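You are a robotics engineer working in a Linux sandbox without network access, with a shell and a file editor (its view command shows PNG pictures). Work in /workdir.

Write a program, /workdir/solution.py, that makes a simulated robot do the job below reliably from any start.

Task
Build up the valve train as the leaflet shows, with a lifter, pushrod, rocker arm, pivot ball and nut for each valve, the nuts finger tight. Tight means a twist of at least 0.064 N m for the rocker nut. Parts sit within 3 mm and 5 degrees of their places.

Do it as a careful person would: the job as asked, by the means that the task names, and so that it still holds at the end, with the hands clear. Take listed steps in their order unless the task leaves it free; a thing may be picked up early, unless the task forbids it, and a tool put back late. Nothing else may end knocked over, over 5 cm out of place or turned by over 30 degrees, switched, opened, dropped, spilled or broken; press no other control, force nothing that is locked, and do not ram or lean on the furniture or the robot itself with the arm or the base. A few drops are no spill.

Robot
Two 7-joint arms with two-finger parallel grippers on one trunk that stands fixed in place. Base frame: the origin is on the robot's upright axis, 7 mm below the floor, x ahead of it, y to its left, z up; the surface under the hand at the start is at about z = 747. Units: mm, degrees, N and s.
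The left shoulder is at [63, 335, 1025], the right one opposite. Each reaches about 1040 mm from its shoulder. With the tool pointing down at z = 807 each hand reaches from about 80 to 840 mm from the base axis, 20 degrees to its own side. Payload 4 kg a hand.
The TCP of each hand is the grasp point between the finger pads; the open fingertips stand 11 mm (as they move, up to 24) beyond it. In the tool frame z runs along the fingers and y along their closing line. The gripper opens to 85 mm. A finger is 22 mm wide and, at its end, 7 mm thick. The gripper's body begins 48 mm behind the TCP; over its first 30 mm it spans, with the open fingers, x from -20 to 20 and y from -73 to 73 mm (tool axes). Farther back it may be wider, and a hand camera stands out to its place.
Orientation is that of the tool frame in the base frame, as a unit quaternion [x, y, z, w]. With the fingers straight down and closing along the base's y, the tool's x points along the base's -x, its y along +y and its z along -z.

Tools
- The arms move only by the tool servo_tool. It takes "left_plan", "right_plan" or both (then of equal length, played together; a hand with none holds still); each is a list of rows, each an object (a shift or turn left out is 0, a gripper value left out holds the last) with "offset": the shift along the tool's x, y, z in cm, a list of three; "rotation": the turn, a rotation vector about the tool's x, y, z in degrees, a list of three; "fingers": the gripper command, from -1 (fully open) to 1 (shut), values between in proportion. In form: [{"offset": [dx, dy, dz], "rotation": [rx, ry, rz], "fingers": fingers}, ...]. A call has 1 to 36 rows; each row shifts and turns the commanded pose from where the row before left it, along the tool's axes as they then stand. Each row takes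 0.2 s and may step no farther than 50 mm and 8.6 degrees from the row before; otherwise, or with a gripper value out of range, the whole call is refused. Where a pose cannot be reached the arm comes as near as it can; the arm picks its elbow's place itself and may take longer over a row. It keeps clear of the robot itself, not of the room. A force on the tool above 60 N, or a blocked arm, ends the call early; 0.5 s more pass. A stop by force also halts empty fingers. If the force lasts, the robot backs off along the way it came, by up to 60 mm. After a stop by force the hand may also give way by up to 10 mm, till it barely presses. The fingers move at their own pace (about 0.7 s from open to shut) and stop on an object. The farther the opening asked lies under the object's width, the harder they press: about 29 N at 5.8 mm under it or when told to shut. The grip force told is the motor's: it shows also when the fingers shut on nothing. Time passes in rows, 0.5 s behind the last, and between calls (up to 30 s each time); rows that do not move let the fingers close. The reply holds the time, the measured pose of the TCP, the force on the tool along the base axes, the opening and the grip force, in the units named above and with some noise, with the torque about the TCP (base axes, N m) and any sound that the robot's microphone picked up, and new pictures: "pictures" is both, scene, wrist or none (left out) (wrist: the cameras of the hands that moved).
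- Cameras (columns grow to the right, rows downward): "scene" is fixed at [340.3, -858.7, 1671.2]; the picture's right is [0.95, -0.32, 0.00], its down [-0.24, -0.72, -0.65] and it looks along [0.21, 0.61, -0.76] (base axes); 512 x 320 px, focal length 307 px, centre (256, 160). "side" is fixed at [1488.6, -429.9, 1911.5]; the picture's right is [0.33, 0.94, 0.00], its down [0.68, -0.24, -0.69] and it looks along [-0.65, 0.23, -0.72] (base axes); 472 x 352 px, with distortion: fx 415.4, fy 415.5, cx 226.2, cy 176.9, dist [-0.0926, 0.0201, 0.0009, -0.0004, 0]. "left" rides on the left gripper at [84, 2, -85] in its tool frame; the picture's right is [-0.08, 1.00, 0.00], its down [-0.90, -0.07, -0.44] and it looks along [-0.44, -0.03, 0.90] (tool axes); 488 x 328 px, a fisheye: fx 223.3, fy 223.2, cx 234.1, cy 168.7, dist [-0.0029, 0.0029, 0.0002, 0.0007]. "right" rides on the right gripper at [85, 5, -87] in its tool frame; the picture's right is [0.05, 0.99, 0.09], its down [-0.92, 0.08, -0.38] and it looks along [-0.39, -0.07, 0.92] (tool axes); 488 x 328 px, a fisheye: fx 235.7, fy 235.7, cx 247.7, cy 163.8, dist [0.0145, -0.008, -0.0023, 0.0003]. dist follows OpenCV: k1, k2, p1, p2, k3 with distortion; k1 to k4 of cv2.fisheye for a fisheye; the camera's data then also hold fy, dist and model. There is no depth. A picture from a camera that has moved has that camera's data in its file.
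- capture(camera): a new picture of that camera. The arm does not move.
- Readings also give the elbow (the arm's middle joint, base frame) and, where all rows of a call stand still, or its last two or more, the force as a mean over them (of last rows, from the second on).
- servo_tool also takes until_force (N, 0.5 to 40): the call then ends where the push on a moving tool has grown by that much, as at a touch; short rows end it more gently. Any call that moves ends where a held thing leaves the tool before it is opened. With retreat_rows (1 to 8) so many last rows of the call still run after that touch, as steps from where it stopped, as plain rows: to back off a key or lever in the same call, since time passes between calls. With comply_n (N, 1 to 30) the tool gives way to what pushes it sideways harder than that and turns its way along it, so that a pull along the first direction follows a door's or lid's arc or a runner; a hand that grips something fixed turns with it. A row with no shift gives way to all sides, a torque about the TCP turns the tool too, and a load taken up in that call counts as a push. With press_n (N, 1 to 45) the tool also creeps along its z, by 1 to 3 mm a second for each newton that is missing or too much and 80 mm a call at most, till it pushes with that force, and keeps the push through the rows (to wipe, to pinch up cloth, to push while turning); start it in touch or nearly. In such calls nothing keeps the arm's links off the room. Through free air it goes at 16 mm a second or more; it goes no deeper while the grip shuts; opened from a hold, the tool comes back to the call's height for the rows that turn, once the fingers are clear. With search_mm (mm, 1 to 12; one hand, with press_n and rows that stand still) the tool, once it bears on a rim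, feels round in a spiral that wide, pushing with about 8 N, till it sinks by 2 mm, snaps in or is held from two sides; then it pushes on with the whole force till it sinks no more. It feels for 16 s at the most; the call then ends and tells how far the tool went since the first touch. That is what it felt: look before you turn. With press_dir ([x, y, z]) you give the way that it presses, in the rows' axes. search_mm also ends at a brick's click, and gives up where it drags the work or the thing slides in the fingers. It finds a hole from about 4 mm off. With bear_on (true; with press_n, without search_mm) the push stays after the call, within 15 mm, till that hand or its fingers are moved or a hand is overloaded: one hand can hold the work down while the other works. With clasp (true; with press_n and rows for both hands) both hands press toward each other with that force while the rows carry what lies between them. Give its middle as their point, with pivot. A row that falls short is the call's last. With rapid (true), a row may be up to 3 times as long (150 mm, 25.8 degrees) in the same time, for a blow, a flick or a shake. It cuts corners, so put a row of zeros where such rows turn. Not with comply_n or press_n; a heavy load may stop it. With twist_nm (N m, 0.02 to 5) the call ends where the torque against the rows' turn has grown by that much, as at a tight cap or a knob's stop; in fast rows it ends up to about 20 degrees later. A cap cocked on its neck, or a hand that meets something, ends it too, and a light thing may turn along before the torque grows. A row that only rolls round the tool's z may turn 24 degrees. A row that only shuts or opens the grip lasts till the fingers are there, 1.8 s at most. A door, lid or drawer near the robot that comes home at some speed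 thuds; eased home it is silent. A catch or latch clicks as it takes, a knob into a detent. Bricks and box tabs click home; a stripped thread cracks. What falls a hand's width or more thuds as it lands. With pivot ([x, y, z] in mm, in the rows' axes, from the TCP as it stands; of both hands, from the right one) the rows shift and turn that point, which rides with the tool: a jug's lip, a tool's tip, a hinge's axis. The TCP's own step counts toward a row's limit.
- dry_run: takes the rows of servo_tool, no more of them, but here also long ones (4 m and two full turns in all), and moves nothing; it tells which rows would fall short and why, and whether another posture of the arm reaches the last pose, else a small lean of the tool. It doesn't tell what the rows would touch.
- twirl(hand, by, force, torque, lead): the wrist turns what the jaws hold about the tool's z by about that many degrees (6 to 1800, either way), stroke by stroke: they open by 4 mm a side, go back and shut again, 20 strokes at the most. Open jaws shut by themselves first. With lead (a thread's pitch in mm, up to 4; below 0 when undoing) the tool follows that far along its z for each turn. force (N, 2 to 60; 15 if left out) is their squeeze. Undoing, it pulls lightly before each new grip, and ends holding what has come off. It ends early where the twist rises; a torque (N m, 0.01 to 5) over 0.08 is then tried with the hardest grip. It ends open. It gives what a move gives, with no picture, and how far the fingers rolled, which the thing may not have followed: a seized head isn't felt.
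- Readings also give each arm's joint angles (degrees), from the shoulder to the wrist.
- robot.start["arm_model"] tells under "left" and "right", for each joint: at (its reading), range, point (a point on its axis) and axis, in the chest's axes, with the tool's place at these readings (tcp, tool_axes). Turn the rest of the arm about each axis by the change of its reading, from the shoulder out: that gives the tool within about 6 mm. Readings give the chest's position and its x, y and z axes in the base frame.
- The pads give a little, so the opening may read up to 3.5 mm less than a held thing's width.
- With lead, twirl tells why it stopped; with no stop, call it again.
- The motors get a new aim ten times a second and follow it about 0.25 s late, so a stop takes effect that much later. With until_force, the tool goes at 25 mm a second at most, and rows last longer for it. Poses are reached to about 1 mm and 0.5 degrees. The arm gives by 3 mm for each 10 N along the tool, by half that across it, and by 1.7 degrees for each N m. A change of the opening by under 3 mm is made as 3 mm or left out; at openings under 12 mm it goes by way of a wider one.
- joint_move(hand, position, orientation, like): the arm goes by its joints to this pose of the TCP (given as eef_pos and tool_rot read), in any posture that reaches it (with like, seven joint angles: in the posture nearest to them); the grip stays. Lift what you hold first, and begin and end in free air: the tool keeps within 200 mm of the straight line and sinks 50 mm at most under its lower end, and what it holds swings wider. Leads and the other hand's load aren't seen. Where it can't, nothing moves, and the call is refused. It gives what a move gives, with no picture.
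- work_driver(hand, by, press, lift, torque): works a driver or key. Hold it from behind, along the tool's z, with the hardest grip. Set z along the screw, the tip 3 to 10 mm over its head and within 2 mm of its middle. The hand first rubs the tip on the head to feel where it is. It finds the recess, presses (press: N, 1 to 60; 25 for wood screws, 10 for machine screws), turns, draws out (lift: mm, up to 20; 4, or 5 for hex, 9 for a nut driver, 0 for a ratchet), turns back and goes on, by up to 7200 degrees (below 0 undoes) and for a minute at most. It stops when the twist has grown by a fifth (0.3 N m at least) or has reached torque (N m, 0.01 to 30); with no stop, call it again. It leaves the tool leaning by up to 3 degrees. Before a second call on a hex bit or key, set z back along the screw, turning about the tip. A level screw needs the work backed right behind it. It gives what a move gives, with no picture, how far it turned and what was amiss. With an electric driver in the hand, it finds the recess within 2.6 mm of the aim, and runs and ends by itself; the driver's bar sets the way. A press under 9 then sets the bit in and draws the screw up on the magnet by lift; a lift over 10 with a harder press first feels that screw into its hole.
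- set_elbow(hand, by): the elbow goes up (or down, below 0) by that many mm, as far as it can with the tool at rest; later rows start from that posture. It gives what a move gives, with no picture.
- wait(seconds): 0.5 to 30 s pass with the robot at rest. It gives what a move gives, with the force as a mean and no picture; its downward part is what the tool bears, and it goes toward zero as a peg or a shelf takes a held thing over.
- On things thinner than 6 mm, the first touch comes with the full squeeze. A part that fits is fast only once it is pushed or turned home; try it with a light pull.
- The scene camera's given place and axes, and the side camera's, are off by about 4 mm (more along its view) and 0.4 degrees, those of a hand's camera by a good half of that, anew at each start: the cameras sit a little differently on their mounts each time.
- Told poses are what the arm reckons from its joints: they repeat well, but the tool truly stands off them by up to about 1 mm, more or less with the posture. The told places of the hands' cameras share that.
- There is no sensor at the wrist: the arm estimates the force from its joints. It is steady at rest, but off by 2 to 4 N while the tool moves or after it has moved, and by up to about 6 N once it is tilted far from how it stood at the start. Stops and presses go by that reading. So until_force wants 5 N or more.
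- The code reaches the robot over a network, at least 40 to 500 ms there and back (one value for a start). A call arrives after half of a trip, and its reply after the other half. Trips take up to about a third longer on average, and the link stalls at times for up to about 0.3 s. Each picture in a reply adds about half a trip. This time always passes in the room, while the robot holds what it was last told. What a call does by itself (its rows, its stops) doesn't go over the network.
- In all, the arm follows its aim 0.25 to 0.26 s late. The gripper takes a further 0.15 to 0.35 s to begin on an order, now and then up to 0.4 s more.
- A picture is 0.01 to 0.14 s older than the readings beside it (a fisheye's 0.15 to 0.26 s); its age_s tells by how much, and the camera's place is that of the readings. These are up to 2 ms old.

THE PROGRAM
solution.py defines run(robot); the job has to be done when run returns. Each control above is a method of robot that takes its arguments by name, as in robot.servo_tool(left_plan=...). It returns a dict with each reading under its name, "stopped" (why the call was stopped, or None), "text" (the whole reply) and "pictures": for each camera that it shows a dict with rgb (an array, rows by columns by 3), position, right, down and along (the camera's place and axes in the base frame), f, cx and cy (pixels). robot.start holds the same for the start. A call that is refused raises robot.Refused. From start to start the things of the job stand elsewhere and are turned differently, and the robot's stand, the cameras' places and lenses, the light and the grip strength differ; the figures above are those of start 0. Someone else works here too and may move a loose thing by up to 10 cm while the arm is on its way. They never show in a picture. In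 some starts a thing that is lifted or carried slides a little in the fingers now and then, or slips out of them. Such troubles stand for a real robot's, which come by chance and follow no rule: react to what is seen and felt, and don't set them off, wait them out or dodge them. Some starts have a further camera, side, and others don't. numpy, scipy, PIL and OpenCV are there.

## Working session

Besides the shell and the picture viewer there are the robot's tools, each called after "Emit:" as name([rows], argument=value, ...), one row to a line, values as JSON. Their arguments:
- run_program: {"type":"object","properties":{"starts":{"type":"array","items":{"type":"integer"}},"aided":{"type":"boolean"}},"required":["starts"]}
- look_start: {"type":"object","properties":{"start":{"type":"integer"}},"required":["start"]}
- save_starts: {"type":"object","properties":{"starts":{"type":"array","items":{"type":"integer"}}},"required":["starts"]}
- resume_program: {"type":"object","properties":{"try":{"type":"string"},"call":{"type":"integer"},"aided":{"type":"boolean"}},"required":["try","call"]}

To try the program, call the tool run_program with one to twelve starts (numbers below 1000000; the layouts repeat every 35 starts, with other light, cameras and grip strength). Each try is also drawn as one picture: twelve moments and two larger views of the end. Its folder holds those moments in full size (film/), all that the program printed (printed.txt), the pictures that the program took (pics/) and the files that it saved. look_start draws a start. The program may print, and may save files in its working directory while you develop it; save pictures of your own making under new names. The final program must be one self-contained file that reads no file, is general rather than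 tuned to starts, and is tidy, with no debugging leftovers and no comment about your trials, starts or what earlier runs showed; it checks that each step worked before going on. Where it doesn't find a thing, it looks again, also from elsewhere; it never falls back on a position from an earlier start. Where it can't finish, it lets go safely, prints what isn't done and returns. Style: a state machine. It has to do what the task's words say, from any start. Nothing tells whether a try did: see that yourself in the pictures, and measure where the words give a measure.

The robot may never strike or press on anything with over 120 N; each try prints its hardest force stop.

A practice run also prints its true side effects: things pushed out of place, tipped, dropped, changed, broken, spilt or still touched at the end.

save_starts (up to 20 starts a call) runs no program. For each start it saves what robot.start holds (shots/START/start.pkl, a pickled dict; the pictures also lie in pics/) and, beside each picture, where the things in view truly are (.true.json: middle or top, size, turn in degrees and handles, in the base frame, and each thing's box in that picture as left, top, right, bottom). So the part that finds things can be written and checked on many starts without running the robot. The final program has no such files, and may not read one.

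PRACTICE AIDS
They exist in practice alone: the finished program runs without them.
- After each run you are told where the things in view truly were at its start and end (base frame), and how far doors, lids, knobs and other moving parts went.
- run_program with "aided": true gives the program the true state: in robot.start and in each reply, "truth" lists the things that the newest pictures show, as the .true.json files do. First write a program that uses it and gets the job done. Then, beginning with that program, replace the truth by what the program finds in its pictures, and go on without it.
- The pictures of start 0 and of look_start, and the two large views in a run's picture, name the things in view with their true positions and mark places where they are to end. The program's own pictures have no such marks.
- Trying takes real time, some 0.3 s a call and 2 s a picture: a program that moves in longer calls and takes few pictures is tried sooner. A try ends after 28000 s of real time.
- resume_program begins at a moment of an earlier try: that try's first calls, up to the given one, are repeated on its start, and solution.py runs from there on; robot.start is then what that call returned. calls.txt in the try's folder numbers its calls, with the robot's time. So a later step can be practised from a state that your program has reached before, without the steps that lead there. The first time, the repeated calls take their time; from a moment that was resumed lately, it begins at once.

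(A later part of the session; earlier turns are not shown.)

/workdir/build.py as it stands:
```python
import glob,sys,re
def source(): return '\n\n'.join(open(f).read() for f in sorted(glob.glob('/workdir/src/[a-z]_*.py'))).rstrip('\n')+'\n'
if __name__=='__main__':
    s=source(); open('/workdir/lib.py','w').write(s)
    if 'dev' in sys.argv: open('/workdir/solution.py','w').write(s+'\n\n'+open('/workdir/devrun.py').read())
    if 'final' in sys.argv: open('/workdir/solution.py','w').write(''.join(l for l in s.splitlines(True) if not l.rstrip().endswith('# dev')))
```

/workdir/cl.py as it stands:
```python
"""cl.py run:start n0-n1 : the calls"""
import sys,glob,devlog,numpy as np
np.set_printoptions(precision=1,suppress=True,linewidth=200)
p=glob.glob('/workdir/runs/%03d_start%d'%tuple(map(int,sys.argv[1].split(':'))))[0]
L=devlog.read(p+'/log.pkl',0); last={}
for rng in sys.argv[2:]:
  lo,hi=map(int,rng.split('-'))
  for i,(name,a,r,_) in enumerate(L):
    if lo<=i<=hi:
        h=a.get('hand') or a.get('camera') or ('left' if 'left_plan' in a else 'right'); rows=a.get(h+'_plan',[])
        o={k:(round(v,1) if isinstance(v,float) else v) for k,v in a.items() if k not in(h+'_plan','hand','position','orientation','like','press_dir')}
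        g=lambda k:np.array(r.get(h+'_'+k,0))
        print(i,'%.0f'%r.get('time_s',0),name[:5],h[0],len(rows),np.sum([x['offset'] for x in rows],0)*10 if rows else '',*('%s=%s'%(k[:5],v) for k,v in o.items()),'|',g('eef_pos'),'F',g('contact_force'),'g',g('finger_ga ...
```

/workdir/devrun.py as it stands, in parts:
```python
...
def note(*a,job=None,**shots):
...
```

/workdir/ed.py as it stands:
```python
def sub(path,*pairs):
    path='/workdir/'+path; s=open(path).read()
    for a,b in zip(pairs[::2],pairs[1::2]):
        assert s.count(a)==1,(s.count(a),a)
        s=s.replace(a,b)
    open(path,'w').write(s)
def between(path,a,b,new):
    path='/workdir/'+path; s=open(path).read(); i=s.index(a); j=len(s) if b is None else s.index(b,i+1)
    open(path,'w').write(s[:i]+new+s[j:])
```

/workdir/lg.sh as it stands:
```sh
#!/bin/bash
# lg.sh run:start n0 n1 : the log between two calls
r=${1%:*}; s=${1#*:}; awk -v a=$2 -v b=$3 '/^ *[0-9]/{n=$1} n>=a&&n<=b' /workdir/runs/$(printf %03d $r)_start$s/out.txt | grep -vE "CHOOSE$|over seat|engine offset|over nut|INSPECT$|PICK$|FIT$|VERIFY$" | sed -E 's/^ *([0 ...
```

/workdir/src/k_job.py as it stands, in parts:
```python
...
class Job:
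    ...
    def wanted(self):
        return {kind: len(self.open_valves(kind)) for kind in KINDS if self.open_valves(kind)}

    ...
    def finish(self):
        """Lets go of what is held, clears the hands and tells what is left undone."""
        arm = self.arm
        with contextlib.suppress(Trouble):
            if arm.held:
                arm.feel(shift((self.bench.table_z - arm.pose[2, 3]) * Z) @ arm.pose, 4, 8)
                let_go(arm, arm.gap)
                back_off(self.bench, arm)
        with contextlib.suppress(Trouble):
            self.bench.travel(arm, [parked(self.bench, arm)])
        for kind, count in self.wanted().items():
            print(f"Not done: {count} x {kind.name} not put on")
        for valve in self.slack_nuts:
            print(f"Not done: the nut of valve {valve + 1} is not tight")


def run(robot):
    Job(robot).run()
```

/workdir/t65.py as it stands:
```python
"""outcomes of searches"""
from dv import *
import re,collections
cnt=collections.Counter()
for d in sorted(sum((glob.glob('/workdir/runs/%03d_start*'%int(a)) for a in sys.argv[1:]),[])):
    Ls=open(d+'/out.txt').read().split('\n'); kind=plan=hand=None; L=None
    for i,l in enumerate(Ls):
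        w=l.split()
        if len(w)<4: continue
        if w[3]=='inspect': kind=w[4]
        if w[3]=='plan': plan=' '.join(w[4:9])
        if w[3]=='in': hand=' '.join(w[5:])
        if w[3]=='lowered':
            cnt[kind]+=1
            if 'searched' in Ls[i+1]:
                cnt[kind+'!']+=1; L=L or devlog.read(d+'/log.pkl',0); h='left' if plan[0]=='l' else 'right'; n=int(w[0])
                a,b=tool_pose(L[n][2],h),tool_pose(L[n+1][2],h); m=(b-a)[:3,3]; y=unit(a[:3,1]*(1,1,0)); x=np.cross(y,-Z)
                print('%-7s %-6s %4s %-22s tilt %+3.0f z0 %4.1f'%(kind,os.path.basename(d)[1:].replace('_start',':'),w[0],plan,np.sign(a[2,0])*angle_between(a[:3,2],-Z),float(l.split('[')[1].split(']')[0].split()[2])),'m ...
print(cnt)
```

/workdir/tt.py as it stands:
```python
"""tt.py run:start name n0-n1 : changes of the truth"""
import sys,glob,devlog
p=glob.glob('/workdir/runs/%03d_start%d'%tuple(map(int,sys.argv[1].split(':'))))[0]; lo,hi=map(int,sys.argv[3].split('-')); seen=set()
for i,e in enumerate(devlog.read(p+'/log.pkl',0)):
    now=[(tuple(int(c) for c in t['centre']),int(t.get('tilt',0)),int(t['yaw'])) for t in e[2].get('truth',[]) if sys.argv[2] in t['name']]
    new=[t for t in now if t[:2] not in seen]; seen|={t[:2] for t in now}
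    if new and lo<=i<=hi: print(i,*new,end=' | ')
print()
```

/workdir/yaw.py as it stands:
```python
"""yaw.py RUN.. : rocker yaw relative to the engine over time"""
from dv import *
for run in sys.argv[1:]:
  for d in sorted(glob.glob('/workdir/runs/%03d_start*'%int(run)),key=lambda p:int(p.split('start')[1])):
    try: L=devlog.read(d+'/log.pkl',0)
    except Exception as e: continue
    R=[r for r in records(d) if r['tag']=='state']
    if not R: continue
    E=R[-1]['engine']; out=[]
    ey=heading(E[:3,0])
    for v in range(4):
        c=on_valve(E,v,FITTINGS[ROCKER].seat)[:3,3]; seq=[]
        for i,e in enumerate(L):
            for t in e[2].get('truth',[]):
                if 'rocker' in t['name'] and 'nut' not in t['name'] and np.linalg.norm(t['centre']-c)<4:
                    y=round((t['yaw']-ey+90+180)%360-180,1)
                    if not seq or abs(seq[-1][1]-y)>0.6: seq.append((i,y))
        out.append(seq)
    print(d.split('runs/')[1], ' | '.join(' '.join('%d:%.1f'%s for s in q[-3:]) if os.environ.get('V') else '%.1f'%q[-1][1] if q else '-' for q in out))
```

View /workdir/v/a.png

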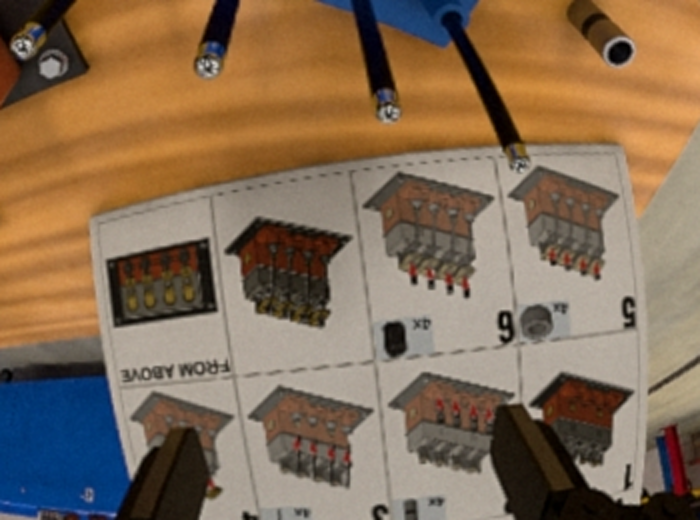

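```bash
cd /workdir && V=1 python yaw.py 30 | grep "t68\|t59"; tail -4 runs/030_start68/calls.txt | cut -c1-200; grep twirl runs/030_start68/calls.txt | head -4 | cut -c1-200; ls runs/030_start68 runs/030_start68/film | tr '\n' ' '
```

```text
030_start59 335:-0.2 | 437:-1.2 | 394:-0.2 | 370:-0.2
030_start68 446:0.6 | 379:0.6 380:-0.4 | 356:-0.4 645:-1.4 646:-2.4 | 323:0.6 324:-0.4
771 2175.7 s servo_tool
772 2178.5 s joint_move
773 2181.3 s joint_move
774 2182.1 s servo_tool
612 1247.6 s twirl
613 1305.4 s twirl
614 1369.8 s twirl
658 1494.7 s twirl
runs/030_start68: calls.txt film film.png log.pkl out.txt pics printed.txt shots.pkl solution.py  runs/030_start68/film: 00_0s.png 01_44s.png 02_104s.png 03_206s.png 04_332s.png 05_462s.png 06_708s.png 07_971s.png 08_1198s.png 09_1495s.png 10_1911s.png 11_2182s.png 
```

```bash
cd /workdir && ./lg.sh 30:68 628 650 140; python cl.py 30:68 643-647 | cut -c1-150; python tt.py 30:68 nut 640-650; python t65.py 28 30 | tail -12 | cut -c1-150
```

```text
628 hover [-1.5 0.3 -0. ] 1.01
633 touch -0.2 -0.4 False
634 gap 18.0 of 18.1 [-0.7 0.1 2.5]
642 in hand [-0.6 0. ] 2.5 1.08
644 lowered [ 0.4 -0.4 2.5] [-0.9 0.2 3.1]
647 seated 0.95 [-0.2 -0.5 -0.3] [-0.1 -0.3 0.2]
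647 TIGHTEN
647 lean 0 right
643 1418 servo r 2 [0.9 0.2 0. ] | [501.3  -1.1 995.8] F [-0.3  0.4 -0.1] g 18.0 
644 1421 servo r 15 [-17.7  -0.1  11.7] until=5.0 | [502.1  -1.5 977.1] F [-0.9  0.2  3.1] g 18.0 
645 1423 servo r 2 [0 0 0] | [502.2  -1.7 974.7] F [-1.3 -0.8  1.6] g 28.0 
646 1424 servo r 3 [ 25.4   0.1 -16. ] | [ 502.6   -1.3 1004.3] F [ 1.2  1.3 -0.7] g 28.0 
647 1425 servo r 2 [0 0 0] pictu=wrist | [ 502.1   -1.5 1004.3] F [ 1.1  1.1 -0.4] g 28.0 

lifter  28:53   196 l c2 p-15 r0 w23       tilt -14 z0 24.1 moved x +0.5 y +0.6 z -27.1 4s [-0. 0.] -1.25 0.80
nut     28:53   779 r c29 p+20 r0 w20      tilt -70 z0 11.0 moved x +2.0 y -0.2 z -8.1 4s [0.6 0. ] 0.0 1.02
pivot   28:56   457 r c2 p-0 r-0 w20       tilt  +0 z0  9.5 moved x -2.3 y +0.4 z -15.9 4s [-0. 0.9] 0.0 1.00
nut     28:56   585 r c69 p+30 r-0 w19     tilt -59 z0 10.6 moved x +2.6 y -0.1 z -9.0 4s [-0. 0.] -1.25 0.92
nut     28:57   795 r c39 p-20 r-0 w18     tilt +70 z0  9.9 moved x +2.1 y +0.2 z -8.1 4s [-5.4 0.9] 3.75 0.39
nut     28:58  1465 r c59 p+37 r13 w18     tilt -70 z0 11.0 moved x -0.4 y +0.1 z -8.9 3s [1.8 0.9] -5.0 0.23
rocker  30:59   436 r c108 p-30 r2 w25     tilt -30 z0 32.8 moved x +1.0 y +0.3 z -31.4 4s [-0.6 0. ] 1.25 1.02
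lifter  30:63   148 l c3 p-20 r0 w23       tilt -22 z0 24.9 moved x +0.4 y +0.8 z -30.2 4s [-0. 0.] 1.25 0.90
lifter  30:66   146 l c2 p-15 r-0 w22      tilt -16 z0 22.9 moved x +0.3 y +0.5 z -27.1 4s [-0.6 0. ] 1.25 0.71
pivot   30:69   630 r c62 p-20 r0 w21      tilt -20 z0 14.2 moved x -1.2 y +0.7 z -7.5 3s [-0. 0.] 0.0 0.21
nut     30:70   729 r c31 p-25 r-0 w18     tilt +61 z0  9.7 moved x +0.9 y +0.1 z -9.1 3s [-0.6 0. ] 3.75 0.99
Counter({'lifter': 88, 'rocker': 88, 'pivot': 87, 'nut': 84, 'nut!': 5, 'lifter!': 3, 'pivot!': 2, 'rocker!': 1})
```

```bash
cd /workdir && python - <<'E'
from ed import *
sub('src/k_job.py','''            print(f"Not done: the nut of valve {valve + 1} is not tight")
''','''            print(f"Not done: the nut of valve {valve + 1} is not tight")
        if not (self.wanted() or self.slack_nuts):
            print("Done: every part is in its place, and every nut is down and finger tight")
''')
E
python build.py final && python -m py_compile solution.py && awk 'length>120' solution.py; grep -c "note(\|inject\|traceback\|open(" solution.py; python -c "
import solution; print('imports ok')"; tail -28 solution.py; cp solution.py final_a.py
```

```text
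0
imports ok
        with contextlib.suppress(Trouble):
            back_off(self.bench, arm)
        if self.bench.table is None:
            return State.LOCATE if self.laps < self.MOST_LAPS else State.FINISH
        if arm.held:
            return self.next_with_held()
        return State.SURVEY if lost or self.setbacks % 4 == 0 else State.CHOOSE

    def finish(self):
        """Lets go of what is held, clears the hands and tells what is left undone."""
        arm = self.arm
        with contextlib.suppress(Trouble):
            if arm.held:
                arm.feel(shift((self.bench.table_z - arm.pose[2, 3]) * Z) @ arm.pose, 4, 8)
                let_go(arm, arm.gap)
                back_off(self.bench, arm)
        with contextlib.suppress(Trouble):
            self.bench.travel(arm, [parked(self.bench, arm)])
        for kind, count in self.wanted().items():
            print(f"Not done: {count} x {kind.name} not put on")
        for valve in self.slack_nuts:
            print(f"Not done: the nut of valve {valve + 1} is not tight")
        if not (self.wanted() or self.slack_nuts):
            print("Done: every part is in its place, and every nut is down and finger tight")


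def run(robot):
    Job(robot).run()
```

Emit:
run_program(starts=[71,72,73,74,75,76,77,78,79,80,81,82])

```text
start 71: the program ran to its end; ended at 3694 s after 1267 calls; force stops 0; side effects: none; picture: runs/031_start71/film.png
truly, at the start (base frame, mm): hydraulic lifter middle [359.0, 43.0, 763.0], turned -109.0 degrees; pushrod middle [459.0, 307.0, 817.0], turned -84.0 degrees; pressed rocker arm middle [604.0, -505.0, 748.0], turned -163.0 degrees; hydraulic lifter middle [588.0, -12.0, 763.0], turned 50.0 degrees; pushrod middle [464.0, 258.0, 817.0], turned -84.0 degrees; pressed rocker arm middle [458.0, -546.0, 748.0], turned -23.0 degrees; pivot ball middle [276.0, -375.0, 744.0], turned -15.0 degrees; hydraulic lifter middle [562.0, 260.0, 763.0], turned -176.0 degrees; pushrod middle [469.0, 210.0, 817.0], turned -84.0 degrees; pressed rocker arm middle [254.0, -227.0, 748.0], turned -169.0 degrees; pivot ball middle [344.0, -205.0, 744.0], turned -101.0 degrees; hydraulic lifter middle [532.0, 192.0, 763.0], turned -70.0 degrees; pushrod middle [474.0, 161.0, 817.0], turned -84.0 degrees; pressed rocker arm middle [471.0, -256.0, 755.0], turned 81.0 degrees; pivot ball middle [397.0, -235.0, 752.0], turned -158.0 degrees; rocker nut middle [276.0, -555.0, 747.0], turned 116.0 degrees
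truly, at the end (base frame, mm): 
FIT: the left hand fell short: stopped in row 3 (left hand): the held thing left the tool; the commanded pose is now the measured one
FIT: the left hand fell short: stopped (left hand): the held thing left the tool; the commanded pose is now the measured one
FIT: the right hand fell short: stopped in row 3 (right hand): the held thing left the tool; the commanded pose is now the measured one
FIT: the lifter does not show in the fingers as it was taken
FIT: the lifter has turned in the fingers
PICK: the fingers stand 0 mm apart on a part 26 mm wide
FIT: the right hand fell short: stopped in row 8 (right hand): the held thing left the tool; the commanded pose is now the measured one
Done: every part is in its place, and every nut is down and finger tight

start 72: the program ran to its end; ended at 3267 s after 1491 calls; force stops 0; side effects: none; picture: runs/031_start72/film.png
truly, at the start (base frame, mm): hydraulic lifter middle [467.0, 201.0, 764.0], turned -45.0 degrees; pushrod middle [568.0, 254.0, 806.0], turned -101.0 degrees; pressed rocker arm middle [627.0, 37.0, 747.0], turned -86.0 degrees; pivot ball middle [616.0, -234.0, 739.0], turned -58.0 degrees; hydraulic lifter middle [387.0, 320.0, 755.0], turned -12.0 degrees; pushrod middle [559.0, 208.0, 806.0], turned -101.0 degrees; pressed rocker arm middle [632.0, -547.0, 740.0], turned -176.0 degrees; pivot ball middle [538.0, -323.0, 746.0], turned -133.0 degrees; hydraulic lifter middle [634.0, 195.0, 755.0], turned -101.0 degrees; pushrod middle [550.0, 161.0, 806.0], turned -101.0 degrees; pressed rocker arm middle [737.0, -93.0, 740.0], turned -168.0 degrees; pivot ball middle [845.0, -345.0, 736.0], turned -40.0 degrees; hydraulic lifter middle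 [426.0, -26.0, 755.0], turned -48.0 degrees; pushrod middle [541.0, 115.0, 806.0], turned -101.0 degrees; pressed rocker arm middle [675.0, -409.0, 749.0], turned 1.0 degrees; pivot ball middle [804.0, -448.0, 736.0], turned -138.0 degrees
truly, at the end (base frame, mm): hydraulic lifter middle [545.0, -115.0, 781.0], turned 47.0 degrees; pushrod middle [558.0, -11.0, 861.0], turned 122.0 degrees; pressed rocker arm middle [602.0, -9.0, 926.0], turned -88.0 degrees; pivot ball middle [611.0, -10.0, 932.0], turned 169.0 degrees; hydraulic lifter middle [547.0, -164.0, 781.0], turned -109.0 degrees; pushrod middle [560.0, -60.0, 861.0], turned 76.0 degrees; pressed rocker arm middle [609.0, -162.0, 926.0], turned -88.0 degrees; pivot ball middle [599.0, -58.0, 925.0], turned 92.0 degrees; hydraulic lifter middle [543.0, -61.0, 781.0], turned 28.0 degrees; pushrod middle [562.0, -114.0, 861.0], turned -107.0 degrees; pressed rocker arm middle [605.0, -59.0, 926.0], turned -88.0 degrees; pivot ball middle [601.0, -113.0, 925.0], turned -80.0 degrees; hydraulic lifter middle [541.0, -12.0, 781.0], turned 158.0 degrees; pushrod middle [564.0, -163.0, 861.0], turned -109.0 degrees; pressed rocker arm middle [607.0, -112.0, 926.0], turned -87.0 degrees; pivot ball middle [604.0, -162.0, 925.0], turned 85.0 degrees
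VERIFY: the pivot ball does not show in its place
FIT: the pivot ball has turned in the fingers
VERIFY: the pivot ball does not show in its place
REGRIP: the fingers stand 0 mm apart on a part 18 mm wide
Not done: 1 x pivot ball not put on
Not done: 4 x nut not put on

start 73: the program ran to its end; ended at 2961 s after 981 calls; force stops 0; side effects: none; picture: runs/031_start73/film.png
truly, at the start (base frame, mm): hydraulic lifter middle [371.0, 99.0, 765.0], turned -160.0 degrees; pushrod middle [448.0, 205.0, 807.0], turned -73.0 degrees; pressed rocker arm middle [708.0, -284.0, 740.0], turned 84.0 degrees; pivot ball middle [332.0, -218.0, 737.0], turned -116.0 degrees; hydraulic lifter middle [467.0, -26.0, 763.0], turned -175.0 degrees; pushrod middle [462.0, 160.0, 807.0], turned -73.0 degrees; pressed rocker arm middle [381.0, -276.0, 740.0], turned -22.0 degrees; pivot ball middle [362.0, -156.0, 737.0], turned -58.0 degrees; hydraulic lifter middle [376.0, -39.0, 755.0], turned -36.0 degrees; pushrod middle [475.0, 116.0, 807.0], turned -73.0 degrees; pressed rocker arm middle [420.0, -168.0, 743.0], turned 13.0 degrees; pivot ball middle [478.0, -523.0, 746.0], turned -147.0 degrees; hydraulic lifter middle [675.0, -49.0, 755.0], turned 39.0 degrees; pushrod middle [489.0, 71.0, 807.0], turned -73.0 degrees; pressed rocker arm middle [333.0, -447.0, 746.0], turned 108.0 degrees; pivot ball middle [647.0, -194.0, 737.0], turned 116.0 degrees
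truly, at the end (base frame, mm): hydraulic lifter middle [464.0, -226.0, 782.0], turned 102.0 degrees; pushrod middle [497.0, -77.0, 861.0], turned -99.0 degrees; pressed rocker arm middle [542.0, -82.0, 926.0], turned -96.0 degrees; pivot ball middle [525.0, -183.0, 925.0], turned -115.0 degrees; hydraulic lifter middle [480.0, -75.0, 782.0], turned 177.0 degrees; pushrod middle [492.0, -126.0, 862.0], turned -113.0 degrees; pressed rocker arm middle [532.0, -185.0, 926.0], turned -96.0 degrees; pivot ball middle [536.0, -81.0, 925.0], turned -102.0 degrees; hydraulic lifter middle [475.0, -124.0, 782.0], turned 137.0 degrees; pushrod middle [486.0, -180.0, 862.0], turned -111.0 degrees; pressed rocker arm middle [526.0, -232.0, 926.0], turned -96.0 degrees; pivot ball middle [520.0, -232.0, 925.0], turned -36.0 degrees; hydraulic lifter middle [470.0, -178.0, 782.0], turned 117.0 degrees; pushrod middle [481.0, -228.0, 861.0], turned 66.0 degrees; pressed rocker arm middle [537.0, -130.0, 926.0], turned -96.0 degrees; pivot ball middle [531.0, -129.0, 925.0], turned 145.0 degrees
PICK: the rocker arm is no longer where it was
FIT: the right hand fell short: stopped (right hand): the held thing left the tool; the commanded pose is now the measured one
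Done: every part is in its place, and every nut is down and finger tight

start 74: the program ran to its end; ended at 2670 s after 777 calls; force stops 0; side effects: none; picture: runs/031_start74/film.png
truly, at the start (base frame, mm): hydraulic lifter middle [568.0, 161.0, 773.0], turned 117.0 degrees; pushrod middle [477.0, 324.0, 829.0], turned -95.0 degrees; pressed rocker arm middle [644.0, -316.0, 756.0], turned -38.0 degrees; pivot ball middle [355.0, -267.0, 763.0], turned -15.0 degrees; hydraulic lifter middle [517.0, 231.0, 773.0], turned -21.0 degrees; pushrod middle [473.0, 272.0, 829.0], turned -95.0 degrees; pressed rocker arm middle [362.0, -409.0, 767.0], turned -59.0 degrees; pivot ball middle [590.0, -143.0, 753.0], turned 33.0 degrees; hydraulic lifter middle [281.0, -84.0, 773.0], turned -22.0 degrees; pushrod middle [469.0, 221.0, 829.0], turned -95.0 degrees; pressed rocker arm middle [462.0, -507.0, 756.0], turned 98.0 degrees; pivot ball middle [326.0, -146.0, 753.0], turned 6.0 degrees; hydraulic lifter middle [248.0, 122.0, 773.0], turned 10.0 degrees; pushrod middle [464.0, 170.0, 829.0], turned -95.0 degrees; pressed rocker arm middle [280.0, -318.0, 756.0], turned -101.0 degrees; pivot ball middle [569.0, -404.0, 763.0], turned -3.0 degrees
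truly, at the end (base frame, mm): hydraulic lifter middle [407.0, -90.0, 802.0], turned -9.0 degrees; pushrod middle [425.0, -90.0, 889.0], turned 71.0 degrees; pressed rocker arm middle [473.0, -28.0, 960.0], turned -88.0 degrees; pivot ball middle [468.0, -88.0, 959.0], turned -25.0 degrees; hydraulic lifter middle [408.0, -143.0, 802.0], turned -167.0 degrees; pushrod middle [427.0, -143.0, 889.0], turned 56.0 degrees; pressed rocker arm middle [476.0, -141.0, 960.0], turned -88.0 degrees; pivot ball middle [464.0, 25.0, 959.0], turned -128.0 degrees; hydraulic lifter middle [403.0, 23.0, 802.0], turned -25.0 degrees; pushrod middle [423.0, -30.0, 889.0], turned 83.0 degrees; pressed rocker arm middle [471.0, 25.0, 960.0], turned -88.0 degrees; pivot ball middle [466.0, -29.0, 959.0], turned 119.0 degrees; hydraulic lifter middle [405.0, -30.0, 802.0], turned -164.0 degrees; pushrod middle [422.0, 24.0, 889.0], turned 89.0 degrees; pressed rocker arm middle [475.0, -88.0, 960.0], turned -88.0 degrees; pivot ball middle [471.0, -142.0, 959.0], turned -52.0 degrees
PICK: the fingers stand 0 mm apart on a part 20 mm wide
Done: every part is in its place, and every nut is down and finger tight

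start 75: the program ran to its end; ended at 3228 s after 1190 calls; force stops 0; side effects: none; picture: runs/031_start75/film.png
truly, at the start (base frame, mm): hydraulic lifter middle [586.0, 396.0, 757.0], turned 63.0 degrees; pushrod middle [547.0, 300.0, 815.0], turned -82.0 degrees; pressed rocker arm middle [498.0, -403.0, 750.0], turned -61.0 degrees; pivot ball middle [680.0, -410.0, 736.0], turned 164.0 degrees; hydraulic lifter middle [669.0, 205.0, 757.0], turned 31.0 degrees; pushrod middle [554.0, 247.0, 815.0], turned -82.0 degrees; pressed rocker arm middle [571.0, -415.0, 750.0], turned 167.0 degrees; pivot ball middle [492.0, -214.0, 745.0], turned 179.0 degrees; hydraulic lifter middle [397.0, -24.0, 757.0], turned 29.0 degrees; pushrod middle [562.0, 194.0, 815.0], turned -82.0 degrees; pressed rocker arm middle [549.0, -574.0, 740.0], turned -136.0 degrees; pivot ball middle [399.0, -306.0, 747.0], turned -175.0 degrees; hydraulic lifter middle [398.0, 125.0, 757.0], turned -14.0 degrees; pushrod middle [570.0, 141.0, 815.0], turned -82.0 degrees; pressed rocker arm middle [414.0, -131.0, 740.0], turned -1.0 degrees; pivot ball middle [382.0, -358.0, 747.0], turned 128.0 degrees
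truly, at the end (base frame, mm): hydraulic lifter middle [467.0, -155.0, 787.0], turned 105.0 degrees; pushrod middle [491.0, -39.0, 878.0], turned -108.0 degrees; pressed rocker arm middle [540.0, -103.0, 951.0], turned -93.0 degrees; pivot ball middle [532.0, -158.0, 950.0], turned 69.0 degrees; hydraulic lifter middle [475.0, 17.0, 787.0], turned 143.0 degrees; pushrod middle [494.0, 17.0, 878.0], turned -79.0 degrees; pressed rocker arm middle [543.0, 15.0, 951.0], turned -92.0 degrees; hydraulic lifter middle [472.0, -38.0, 787.0], turned 31.0 degrees; pushrod middle [489.0, -101.0, 878.0], turned -94.0 degrees; pressed rocker arm middle [537.0, -158.0, 951.0], turned -92.0 degrees; pivot ball middle [533.0, -103.0, 950.0], turned -116.0 degrees; hydraulic lifter middle [470.0, -100.0, 787.0], turned 99.0 degrees; pushrod middle [487.0, -157.0, 878.0], turned -106.0 degrees; pressed rocker arm middle [542.0, -41.0, 951.0], turned -92.0 degrees; pivot ball middle [539.0, 14.0, 950.0], turned -22.0 degrees; rocker nut middle [539.0, 15.0, 970.0], turned -162.0 degrees
FIT: the left hand fell short: stopped in row 5 (left hand): the held thing left the tool; the commanded pose is now the measured one
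SET_DOWN: the left hand fell short: None
FIT: the right hand fell short: stopped (right hand): the held thing left the tool; the commanded pose is now the measured one
SET_DOWN: the right hand fell short: stopped (right hand): the held thing left the tool; the commanded pose is now the measured one
Done: every part is in its place, and every nut is down and finger tight

start 76: the program ran to its end; ended at 2276 s after 773 calls; force stops 0; side effects: none; picture: runs/031_start76/film.png
truly, at the start (base frame, mm): hydraulic lifter middle [574.0, 667.0, 765.0], turned 79.0 degrees; pushrod middle [502.0, 633.0, 823.0], turned -82.0 degrees; pressed rocker arm middle [331.0, 186.0, 748.0], turned -159.0 degrees; pivot ball middle [543.0, 83.0, 744.0], turned -83.0 degrees; hydraulic lifter middle [336.0, 304.0, 765.0], turned -127.0 degrees; pushrod middle [509.0, 581.0, 823.0], turned -82.0 degrees; pressed rocker arm middle [687.0, -26.0, 748.0], turned 123.0 degrees; pivot ball middle [356.0, -190.0, 744.0], turned 84.0 degrees; hydraulic lifter middle [456.0, 384.0, 773.0], turned 76.0 degrees; pushrod middle [515.0, 528.0, 823.0], turned -82.0 degrees; pressed rocker arm middle [528.0, -199.0, 748.0], turned 55.0 degrees; pivot ball middle [688.0, 264.0, 744.0], turned -90.0 degrees; hydraulic lifter middle [296.0, 656.0, 765.0], turned -95.0 degrees; pushrod middle [522.0, 476.0, 823.0], turned -82.0 degrees; pressed rocker arm middle [413.0, 122.0, 755.0], turned -123.0 degrees; pivot ball middle [675.0, 190.0, 744.0], turned -130.0 degrees
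truly, at the end (base frame, mm): hydraulic lifter middle [451.0, 167.0, 794.0], turned -170.0 degrees; pushrod middle [471.0, 169.0, 884.0], turned -51.0 degrees; pressed rocker arm middle [516.0, 227.0, 957.0], turned -85.0 degrees; pivot ball middle [501.0, 343.0, 956.0], turned 32.0 degrees; hydraulic lifter middle [442.0, 283.0, 794.0], turned 141.0 degrees; pushrod middle [466.0, 224.0, 885.0], turned 103.0 degrees; pressed rocker arm middle [506.0, 344.0, 957.0], turned -85.0 degrees; pivot ball middle [505.0, 289.0, 957.0], turned 179.0 degrees; hydraulic lifter middle [438.0, 338.0, 794.0], turned 100.0 degrees; pushrod middle [461.0, 285.0, 885.0], turned -68.0 degrees; pressed rocker arm middle [521.0, 173.0, 957.0], turned -86.0 degrees; pivot ball middle [515.0, 172.0, 956.0], turned -86.0 degrees; hydraulic lifter middle [448.0, 222.0, 794.0], turned 52.0 degrees; pushrod middle [457.0, 339.0, 884.0], turned 107.0 degrees; pressed rocker arm middle [513.0, 289.0, 957.0], turned -86.0 degrees; pivot ball middle [510.0, 227.0, 957.0], turned -128.0 degrees
Done: every part is in its place, and every nut is down and finger tight

start 77: the program ran to its end; ended at 2617 s after 900 calls; force stops 0; side effects: none; picture: runs/031_start77/film.png
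truly, at the start (base frame, mm): hydraulic lifter middle [567.0, -16.0, 785.0], turned -132.0 degrees; pushrod middle [696.0, 206.0, 835.0], turned -92.0 degrees; pressed rocker arm middle [815.0, -302.0, 759.0], turned -31.0 degrees; pivot ball middle [402.0, -284.0, 756.0], turned -133.0 degrees; hydraulic lifter middle [493.0, -47.0, 761.0], turned -99.0 degrees; pushrod middle [694.0, 153.0, 835.0], turned -92.0 degrees; pressed rocker arm middle [421.0, -474.0, 765.0], turned -134.0 degrees; pivot ball middle [464.0, -411.0, 766.0], turned 80.0 degrees; hydraulic lifter middle [714.0, 177.0, 787.0], turned -11.0 degrees; pushrod middle [691.0, 100.0, 835.0], turned -92.0 degrees; pressed rocker arm middle [500.0, -644.0, 759.0], turned -148.0 degrees; pivot ball middle [655.0, -466.0, 766.0], turned -74.0 degrees; hydraulic lifter middle [486.0, 111.0, 776.0], turned 50.0 degrees; pushrod middle [689.0, 47.0, 835.0], turned -92.0 degrees; pressed rocker arm middle [658.0, -565.0, 770.0], turned -175.0 degrees; pivot ball middle [477.0, -155.0, 756.0], turned -111.0 degrees
truly, at the end (base frame, mm): hydraulic lifter middle [562.0, -126.0, 806.0], turned -127.0 degrees; pushrod middle [567.0, -245.0, 897.0], turned 161.0 degrees; pressed rocker arm middle [638.0, -80.0, 969.0], turned -97.0 degrees; pivot ball middle [611.0, -250.0, 969.0], turned -167.0 degrees; hydraulic lifter middle [569.0, -72.0, 806.0], turned 99.0 degrees; pushrod middle [588.0, -75.0, 897.0], turned -107.0 degrees; pressed rocker arm middle [631.0, -135.0, 969.0], turned -97.0 degrees; pivot ball middle [632.0, -79.0, 969.0], turned -19.0 degrees; hydraulic lifter middle [548.0, -242.0, 806.0], turned 50.0 degrees; pushrod middle [574.0, -190.0, 897.0], turned -104.0 degrees; pressed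 rocker arm middle [616.0, -251.0, 969.0], turned -97.0 degrees; pivot ball middle [625.0, -135.0, 969.0], turned -11.0 degrees; hydraulic lifter middle [555.0, -187.0, 806.0], turned -72.0 degrees; pushrod middle [581.0, -129.0, 896.0], turned -101.0 degrees; pressed rocker arm middle [624.0, -196.0, 969.0], turned -97.0 degrees; pivot ball middle [618.0, -195.0, 969.0], turned 128.0 degrees
FIT: the right hand fell short: stopped in row 4 (right hand): the held thing left the tool; the commanded pose is now the measured one
Done: every part is in its place, and every nut is down and finger tight

start 78: the program ran to its end; ended at 3471 s after 1176 calls; force stops 0; side effects: none; picture: runs/031_start78/film.png
truly, at the start (base frame, mm): hydraulic lifter middle [573.0, 188.0, 758.0], turned -48.0 degrees; pushrod middle [489.0, 178.0, 815.0], turned -76.0 degrees; pressed rocker arm middle [493.0, -372.0, 752.0], turned 150.0 degrees; pivot ball middle [585.0, -263.0, 747.0], turned -73.0 degrees; hydraulic lifter middle [354.0, -141.0, 758.0], turned 93.0 degrees; pushrod middle [491.0, 126.0, 815.0], turned -78.0 degrees; pressed rocker arm middle [327.0, -577.0, 742.0], turned 29.0 degrees; pivot ball middle [554.0, -456.0, 749.0], turned -6.0 degrees; hydraulic lifter middle [311.0, -67.0, 758.0], turned 5.0 degrees; pushrod middle [515.0, 79.0, 815.0], turned -76.0 degrees; pressed rocker arm middle [325.0, -444.0, 743.0], turned -105.0 degrees; pivot ball middle [291.0, -363.0, 738.0], turned -135.0 degrees; hydraulic lifter middle [303.0, -144.0, 758.0], turned -163.0 degrees; pushrod middle [528.0, 29.0, 815.0], turned -76.0 degrees; pressed rocker arm middle [641.0, -330.0, 742.0], turned 5.0 degrees; pivot ball middle [351.0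, -652.0, 738.0], turned -119.0 degrees
truly, at the end (base frame, mm): hydraulic lifter middle [436.0, -273.0, 787.0], turned -137.0 degrees; pushrod middle [460.0, -108.0, 874.0], turned -90.0 degrees; pressed rocker arm middle [505.0, -221.0, 945.0], turned -92.0 degrees; hydraulic lifter middle [440.0, -160.0, 787.0], turned 128.0 degrees; pushrod middle [458.0, -161.0, 874.0], turned -94.0 degrees; pressed rocker arm middle [510.0, -109.0, 945.0], turned -92.0 degrees; pivot ball middle [497.0, -274.0, 944.0], turned -108.0 degrees; hydraulic lifter middle [438.0, -219.0, 787.0], turned 85.0 degrees; pushrod middle [456.0, -220.0, 874.0], turned -91.0 degrees; pressed rocker arm middle [503.0, -274.0, 945.0], turned -92.0 degrees; pivot ball middle [499.0, -221.0, 944.0], turned -151.0 degrees; hydraulic lifter middle [441.0, -107.0, 787.0], turned -135.0 degrees; pushrod middle [455.0, -273.0, 875.0], turned -107.0 degrees; pressed rocker arm middle [507.0, -163.0, 945.0], turned -92.0 degrees; pivot ball middle [501.0, -162.0, 944.0], turned -67.0 degrees; rocker nut middle [498.0, -275.0, 963.0], turned 164.0 degrees
FIT: the left hand fell short: stopped in row 2 (left hand): the held thing left the tool; the commanded pose is now the measured one
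PICK: the fingers met something above the rocker arm
FIT: the right hand fell short: stopped (right hand): the held thing left the tool; the commanded pose is now the measured one
FIT: the right hand fell short: stopped (right hand): the held thing left the tool; the commanded pose is now the measured one
SET_DOWN: the right hand fell short: stopped (right hand): the held thing left the tool; the commanded pose is now the measured one
Done: every part is in its place, and every nut is down and finger tight

start 79: the program ran to its end; ended at 3529 s after 1121 calls; force stops 0; side effects: none; picture: runs/031_start79/film.png
truly, at the start (base frame, mm): hydraulic lifter middle [544.0, 417.0, 768.0], turned -90.0 degrees; pushrod middle [467.0, 357.0, 826.0], turned -90.0 degrees; pressed rocker arm middle [339.0, -133.0, 752.0], turned -48.0 degrees; pivot ball middle [461.0, -126.0, 757.0], turned 135.0 degrees; hydraulic lifter middle [362.0, 209.0, 779.0], turned -81.0 degrees; pushrod middle [467.0, 305.0, 826.0], turned -90.0 degrees; pressed rocker arm middle [344.0, 56.0, 755.0], turned 23.0 degrees; pivot ball middle [627.0, -219.0, 748.0], turned 33.0 degrees; hydraulic lifter middle [260.0, 254.0, 768.0], turned -92.0 degrees; pushrod middle [467.0, 253.0, 826.0], turned -90.0 degrees; pressed rocker arm middle [527.0, -141.0, 760.0], turned -82.0 degrees; pivot ball middle [327.0, -63.0, 748.0], turned 18.0 degrees; hydraulic lifter middle [553.0, 300.0, 768.0], turned -113.0 degrees; pushrod middle [466.0, 201.0, 826.0], turned -90.0 degrees; pressed rocker arm middle [383.0, -223.0, 762.0], turned -109.0 degrees; pivot ball middle [240.0, -144.0, 748.0], turned 83.0 degrees
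truly, at the end (base frame, mm): hydraulic lifter middle [397.0, -70.0, 798.0], turned -171.0 degrees; pushrod middle [416.0, -70.0, 886.0], turned 34.0 degrees; pressed rocker arm middle [470.0, 96.0, 958.0], turned -91.0 degrees; pivot ball middle [462.0, 43.0, 957.0], turned 7.0 degrees; hydraulic lifter middle [401.0, 99.0, 798.0], turned 8.0 degrees; pushrod middle [417.0, -16.0, 886.0], turned 85.0 degrees; pressed rocker arm middle [468.0, 43.0, 958.0], turned -92.0 degrees; pivot ball middle [460.0, -71.0, 957.0], turned 71.0 degrees; hydraulic lifter middle [400.0, 44.0, 798.0], turned 110.0 degrees; pushrod middle [418.0, 44.0, 886.0], turned 87.0 degrees; pressed rocker arm middle [465.0, -17.0, 958.0], turned -91.0 degrees; pivot ball middle [463.0, 97.0, 957.0], turned -26.0 degrees; hydraulic lifter middle [398.0, -16.0, 798.0], turned 169.0 degrees; pushrod middle [420.0, 98.0, 886.0], turned 176.0 degrees; pressed rocker arm middle [465.0, -71.0, 958.0], turned -91.0 degrees; pivot ball middle [460.0, -18.0, 957.0], turned 59.0 degrees
PICK: the left hand fell short: stopped in row 5 (left hand): the held thing left the tool; the commanded pose is now the measured one
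FIT: the left hand fell short: stopped (left hand): the held thing left the tool; the commanded pose is now the measured one
FIT: the left hand fell short: stopped in row 4 (left hand): the held thing left the tool; the commanded pose is now the measured one
Done: every part is in its place, and every nut is down and finger tight

start 80: the program ran to its end; ended at 2323 s after 793 calls; force stops 0; side effects: none; picture: runs/031_start80/film.png
truly, at the start (base frame, mm): hydraulic lifter middle [502.0, 454.0, 756.0], turned 89.0 degrees; pushrod middle [550.0, 333.0, 807.0], turned -74.0 degrees; pressed rocker arm middle [411.0, -421.0, 740.0], turned 104.0 degrees; pivot ball middle [742.0, -240.0, 737.0], turned 14.0 degrees; hydraulic lifter middle [674.0, 148.0, 756.0], turned -113.0 degrees; pushrod middle [563.0, 288.0, 807.0], turned -74.0 degrees; pressed rocker arm middle [424.0, -21.0, 740.0], turned 70.0 degrees; pivot ball middle [536.0, -444.0, 737.0], turned -129.0 degrees; hydraulic lifter middle [657.0, 377.0, 756.0], turned 140.0 degrees; pushrod middle [576.0, 243.0, 807.0], turned -74.0 degrees; pressed rocker arm middle [651.0, -464.0, 740.0], turned 151.0 degrees; pivot ball middle [633.0, -174.0, 747.0], turned 74.0 degrees; hydraulic lifter middle [681.0, 260.0, 756.0], turned 122.0 degrees; pushrod middle [589.0, 197.0, 807.0], turned -74.0 degrees; pressed rocker arm middle [674.0, -308.0, 750.0], turned -108.0 degrees; pivot ball middle [608.0, -351.0, 747.0], turned -4.0 degrees
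truly, at the end (base frame, mm): hydraulic lifter middle [524.0, -76.0, 782.0], turned 151.0 degrees; pushrod middle [540.0, -26.0, 862.0], turned 88.0 degrees; pressed rocker arm middle [580.0, 78.0, 927.0], turned -88.0 degrees; pivot ball middle [577.0, 30.0, 926.0], turned -73.0 degrees; hydraulic lifter middle [520.0, 77.0, 782.0], turned -9.0 degrees; pushrod middle [538.0, 29.0, 862.0], turned -94.0 degrees; pressed rocker arm middle [584.0, 30.0, 927.0], turned -88.0 degrees; pivot ball middle [581.0, -74.0, 926.0], turned 129.0 degrees; hydraulic lifter middle [523.0, -27.0, 782.0], turned -81.0 degrees; pushrod middle [541.0, -75.0, 862.0], turned 77.0 degrees; pressed rocker arm middle [587.0, -74.0, 927.0], turned -88.0 degrees; pivot ball middle [576.0, 79.0, 926.0], turned 6.0 degrees; hydraulic lifter middle [521.0, 28.0, 782.0], turned 60.0 degrees; pushrod middle [537.0, 78.0, 862.0], turned -89.0 degrees; pressed rocker arm middle [585.0, -25.0, 927.0], turned -88.0 degrees; pivot ball middle [579.0, -25.0, 926.0], turned 97.0 degrees
Done: every part is in its place, and every nut is down and finger tight

start 81: the program ran to its end; ended at 3063 s after 904 calls; force stops 0; side effects: none; picture: runs/031_start81/film.png
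truly, at the start (base frame, mm): hydraulic lifter middle [339.0, 330.0, 769.0], turned -140.0 degrees; pushrod middle [509.0, 363.0, 827.0], turned -95.0 degrees; pressed rocker arm middle [632.0, -293.0, 752.0], turned -29.0 degrees; pivot ball middle [556.0, -276.0, 759.0], turned -94.0 degrees; hydraulic lifter middle [557.0, 255.0, 769.0], turned 65.0 degrees; pushrod middle [505.0, 311.0, 827.0], turned -95.0 degrees; pressed rocker arm middle [374.0, 23.0, 757.0], turned 172.0 degrees; pivot ball middle [338.0, -311.0, 759.0], turned 73.0 degrees; hydraulic lifter middle [435.0, 131.0, 778.0], turned -160.0 degrees; pushrod middle [500.0, 258.0, 827.0], turned -95.0 degrees; pressed rocker arm middle [363.0, -130.0, 756.0], turned 49.0 degrees; pivot ball middle [458.0, -177.0, 752.0], turned -9.0 degrees; hydraulic lifter middle [559.0, 213.0, 769.0], turned -176.0 degrees; pushrod middle [496.0, 206.0, 827.0], turned -95.0 degrees; pressed rocker arm middle [287.0, -230.0, 752.0], turned -19.0 degrees; pivot ball middle [393.0, -221.0, 759.0], turned -7.0 degrees
truly, at the end (base frame, mm): hydraulic lifter middle [421.0, -92.0, 799.0], turned 14.0 degrees; pushrod middle [441.0, -37.0, 889.0], turned 130.0 degrees; pressed rocker arm middle [490.0, -93.0, 961.0], turned -91.0 degrees; pivot ball middle [484.0, -93.0, 961.0], turned -22.0 degrees; hydraulic lifter middle [423.0, 24.0, 799.0], turned -149.0 degrees; pushrod middle [442.0, 24.0, 889.0], turned -111.0 degrees; pressed rocker arm middle [492.0, 78.0, 961.0], turned -91.0 degrees; pivot ball middle [487.0, 23.0, 961.0], turned 41.0 degrees; hydraulic lifter middle [424.0, 79.0, 799.0], turned -78.0 degrees; pushrod middle [443.0, 79.0, 889.0], turned -109.0 degrees; pressed rocker arm middle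 [491.0, 23.0, 961.0], turned -91.0 degrees; pivot ball middle [487.0, 77.0, 961.0], turned -125.0 degrees; hydraulic lifter middle [422.0, -37.0, 799.0], turned 64.0 degrees; pushrod middle [440.0, -92.0, 889.0], turned -120.0 degrees; pressed rocker arm middle [489.0, -38.0, 961.0], turned -91.0 degrees; pivot ball middle [485.0, -38.0, 961.0], turned -121.0 degrees
FIT: the left hand fell short: stopped (left hand): the held thing left the tool; the commanded pose is now the measured one
Done: every part is in its place, and every nut is down and finger tight

start 82: the program ran to its end; ended at 3309 s after 1406 calls; force stops 0; side effects: none; picture: runs/031_start82/film.png
truly, at the start (base frame, mm): hydraulic lifter middle [589.0, -219.0, 775.0], turned 10.0 degrees; pushrod middle [562.0, -26.0, 822.0], turned -100.0 degrees; pressed rocker arm middle [681.0, -428.0, 751.0], turned 177.0 degrees; pivot ball middle [391.0, -243.0, 748.0], turned -35.0 degrees; hydraulic lifter middle [480.0, 58.0, 767.0], turned -151.0 degrees; pushrod middle [553.0, -75.0, 822.0], turned -100.0 degrees; pressed rocker arm middle [712.0, -761.0, 751.0], turned -134.0 degrees; pivot ball middle [503.0, -584.0, 758.0], turned -162.0 degrees; hydraulic lifter middle [356.0, -126.0, 767.0], turned -56.0 degrees; pushrod middle [545.0, -124.0, 822.0], turned -100.0 degrees; pressed rocker arm middle [619.0, -599.0, 761.0], turned 96.0 degrees; pivot ball middle [419.0, -729.0, 758.0], turned -134.0 degrees; hydraulic lifter middle [630.0, -129.0, 767.0], turned 66.0 degrees; pushrod middle [536.0, -174.0, 822.0], turned -100.0 degrees; pressed rocker arm middle [384.0, -606.0, 752.0], turned 128.0 degrees; pivot ball middle [430.0, -631.0, 758.0], turned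 55.0 degrees
truly, at the end (base frame, mm): hydraulic lifter middle [481.0, -446.0, 795.0], turned 173.0 degrees; pushrod middle [498.0, -336.0, 880.0], turned -61.0 degrees; pressed rocker arm middle [544.0, -284.0, 949.0], turned -89.0 degrees; pivot ball middle [540.0, -394.0, 948.0], turned -112.0 degrees; hydraulic lifter middle [481.0, -394.0, 795.0], turned 127.0 degrees; pushrod middle [498.0, -284.0, 880.0], turned 47.0 degrees; pressed rocker arm middle [546.0, -445.0, 949.0], turned -89.0 degrees; pivot ball middle [541.0, -445.0, 948.0], turned 177.0 degrees; hydraulic lifter middle [479.0, -284.0, 795.0], turned 118.0 degrees; pushrod middle [499.0, -394.0, 880.0], turned 101.0 degrees; pressed rocker arm middle [544.0, -335.0, 949.0], turned -89.0 degrees; pivot ball middle [540.0, -284.0, 948.0], turned 9.0 degrees; hydraulic lifter middle [480.0, -336.0, 795.0], turned 15.0 degrees; pushrod middle [499.0, -446.0, 880.0], turned 90.0 degrees; pressed rocker arm middle [547.0, -393.0, 949.0], turned -89.0 degrees; pivot ball middle [540.0, -336.0, 948.0], turned 115.0 degrees
FIT: the right hand fell short: stopped (right hand): the held thing left the tool; the commanded pose is now the measured one
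FIT: the right hand fell short: stopped in row 8 (right hand): the held thing left the tool; the commanded pose is now the measured one
FIT: the nut does not show in the fingers as it was taken
VERIFY: the nut does not show in its place
TIGHTEN: there is no nut on the stud
Not done: 1 x nut not put on
```

```bash
cd /workdir; ls runs/031_start82 | tr '\n' ' '; ls runs/031_start82/pics | wc -l; ls runs/031_start82/pics | tail -3; cat $(ls runs/031_start82/pics/*.json | tail -1) | tr -d ' \n' | cut -c1-500; python build.py dev
```

```text
calls.txt film film.png pics printed.txt solution.py 602
991_left.png
997_left.json
997_left.png
{"position":[415.1,-288.1,978.1],"right":[-0.0708,0.9971,-0.0282],"down":[0.0537,0.0321,0.9981],"along":[0.996,0.069,-0.0557],"f":247.4,"cx":242.8,"cy":159.6,"fy":247.3,"dist":[-0.0254,-0.0045,0.0013,-0.0002],"model":"fisheye","age_s":0.196}
```

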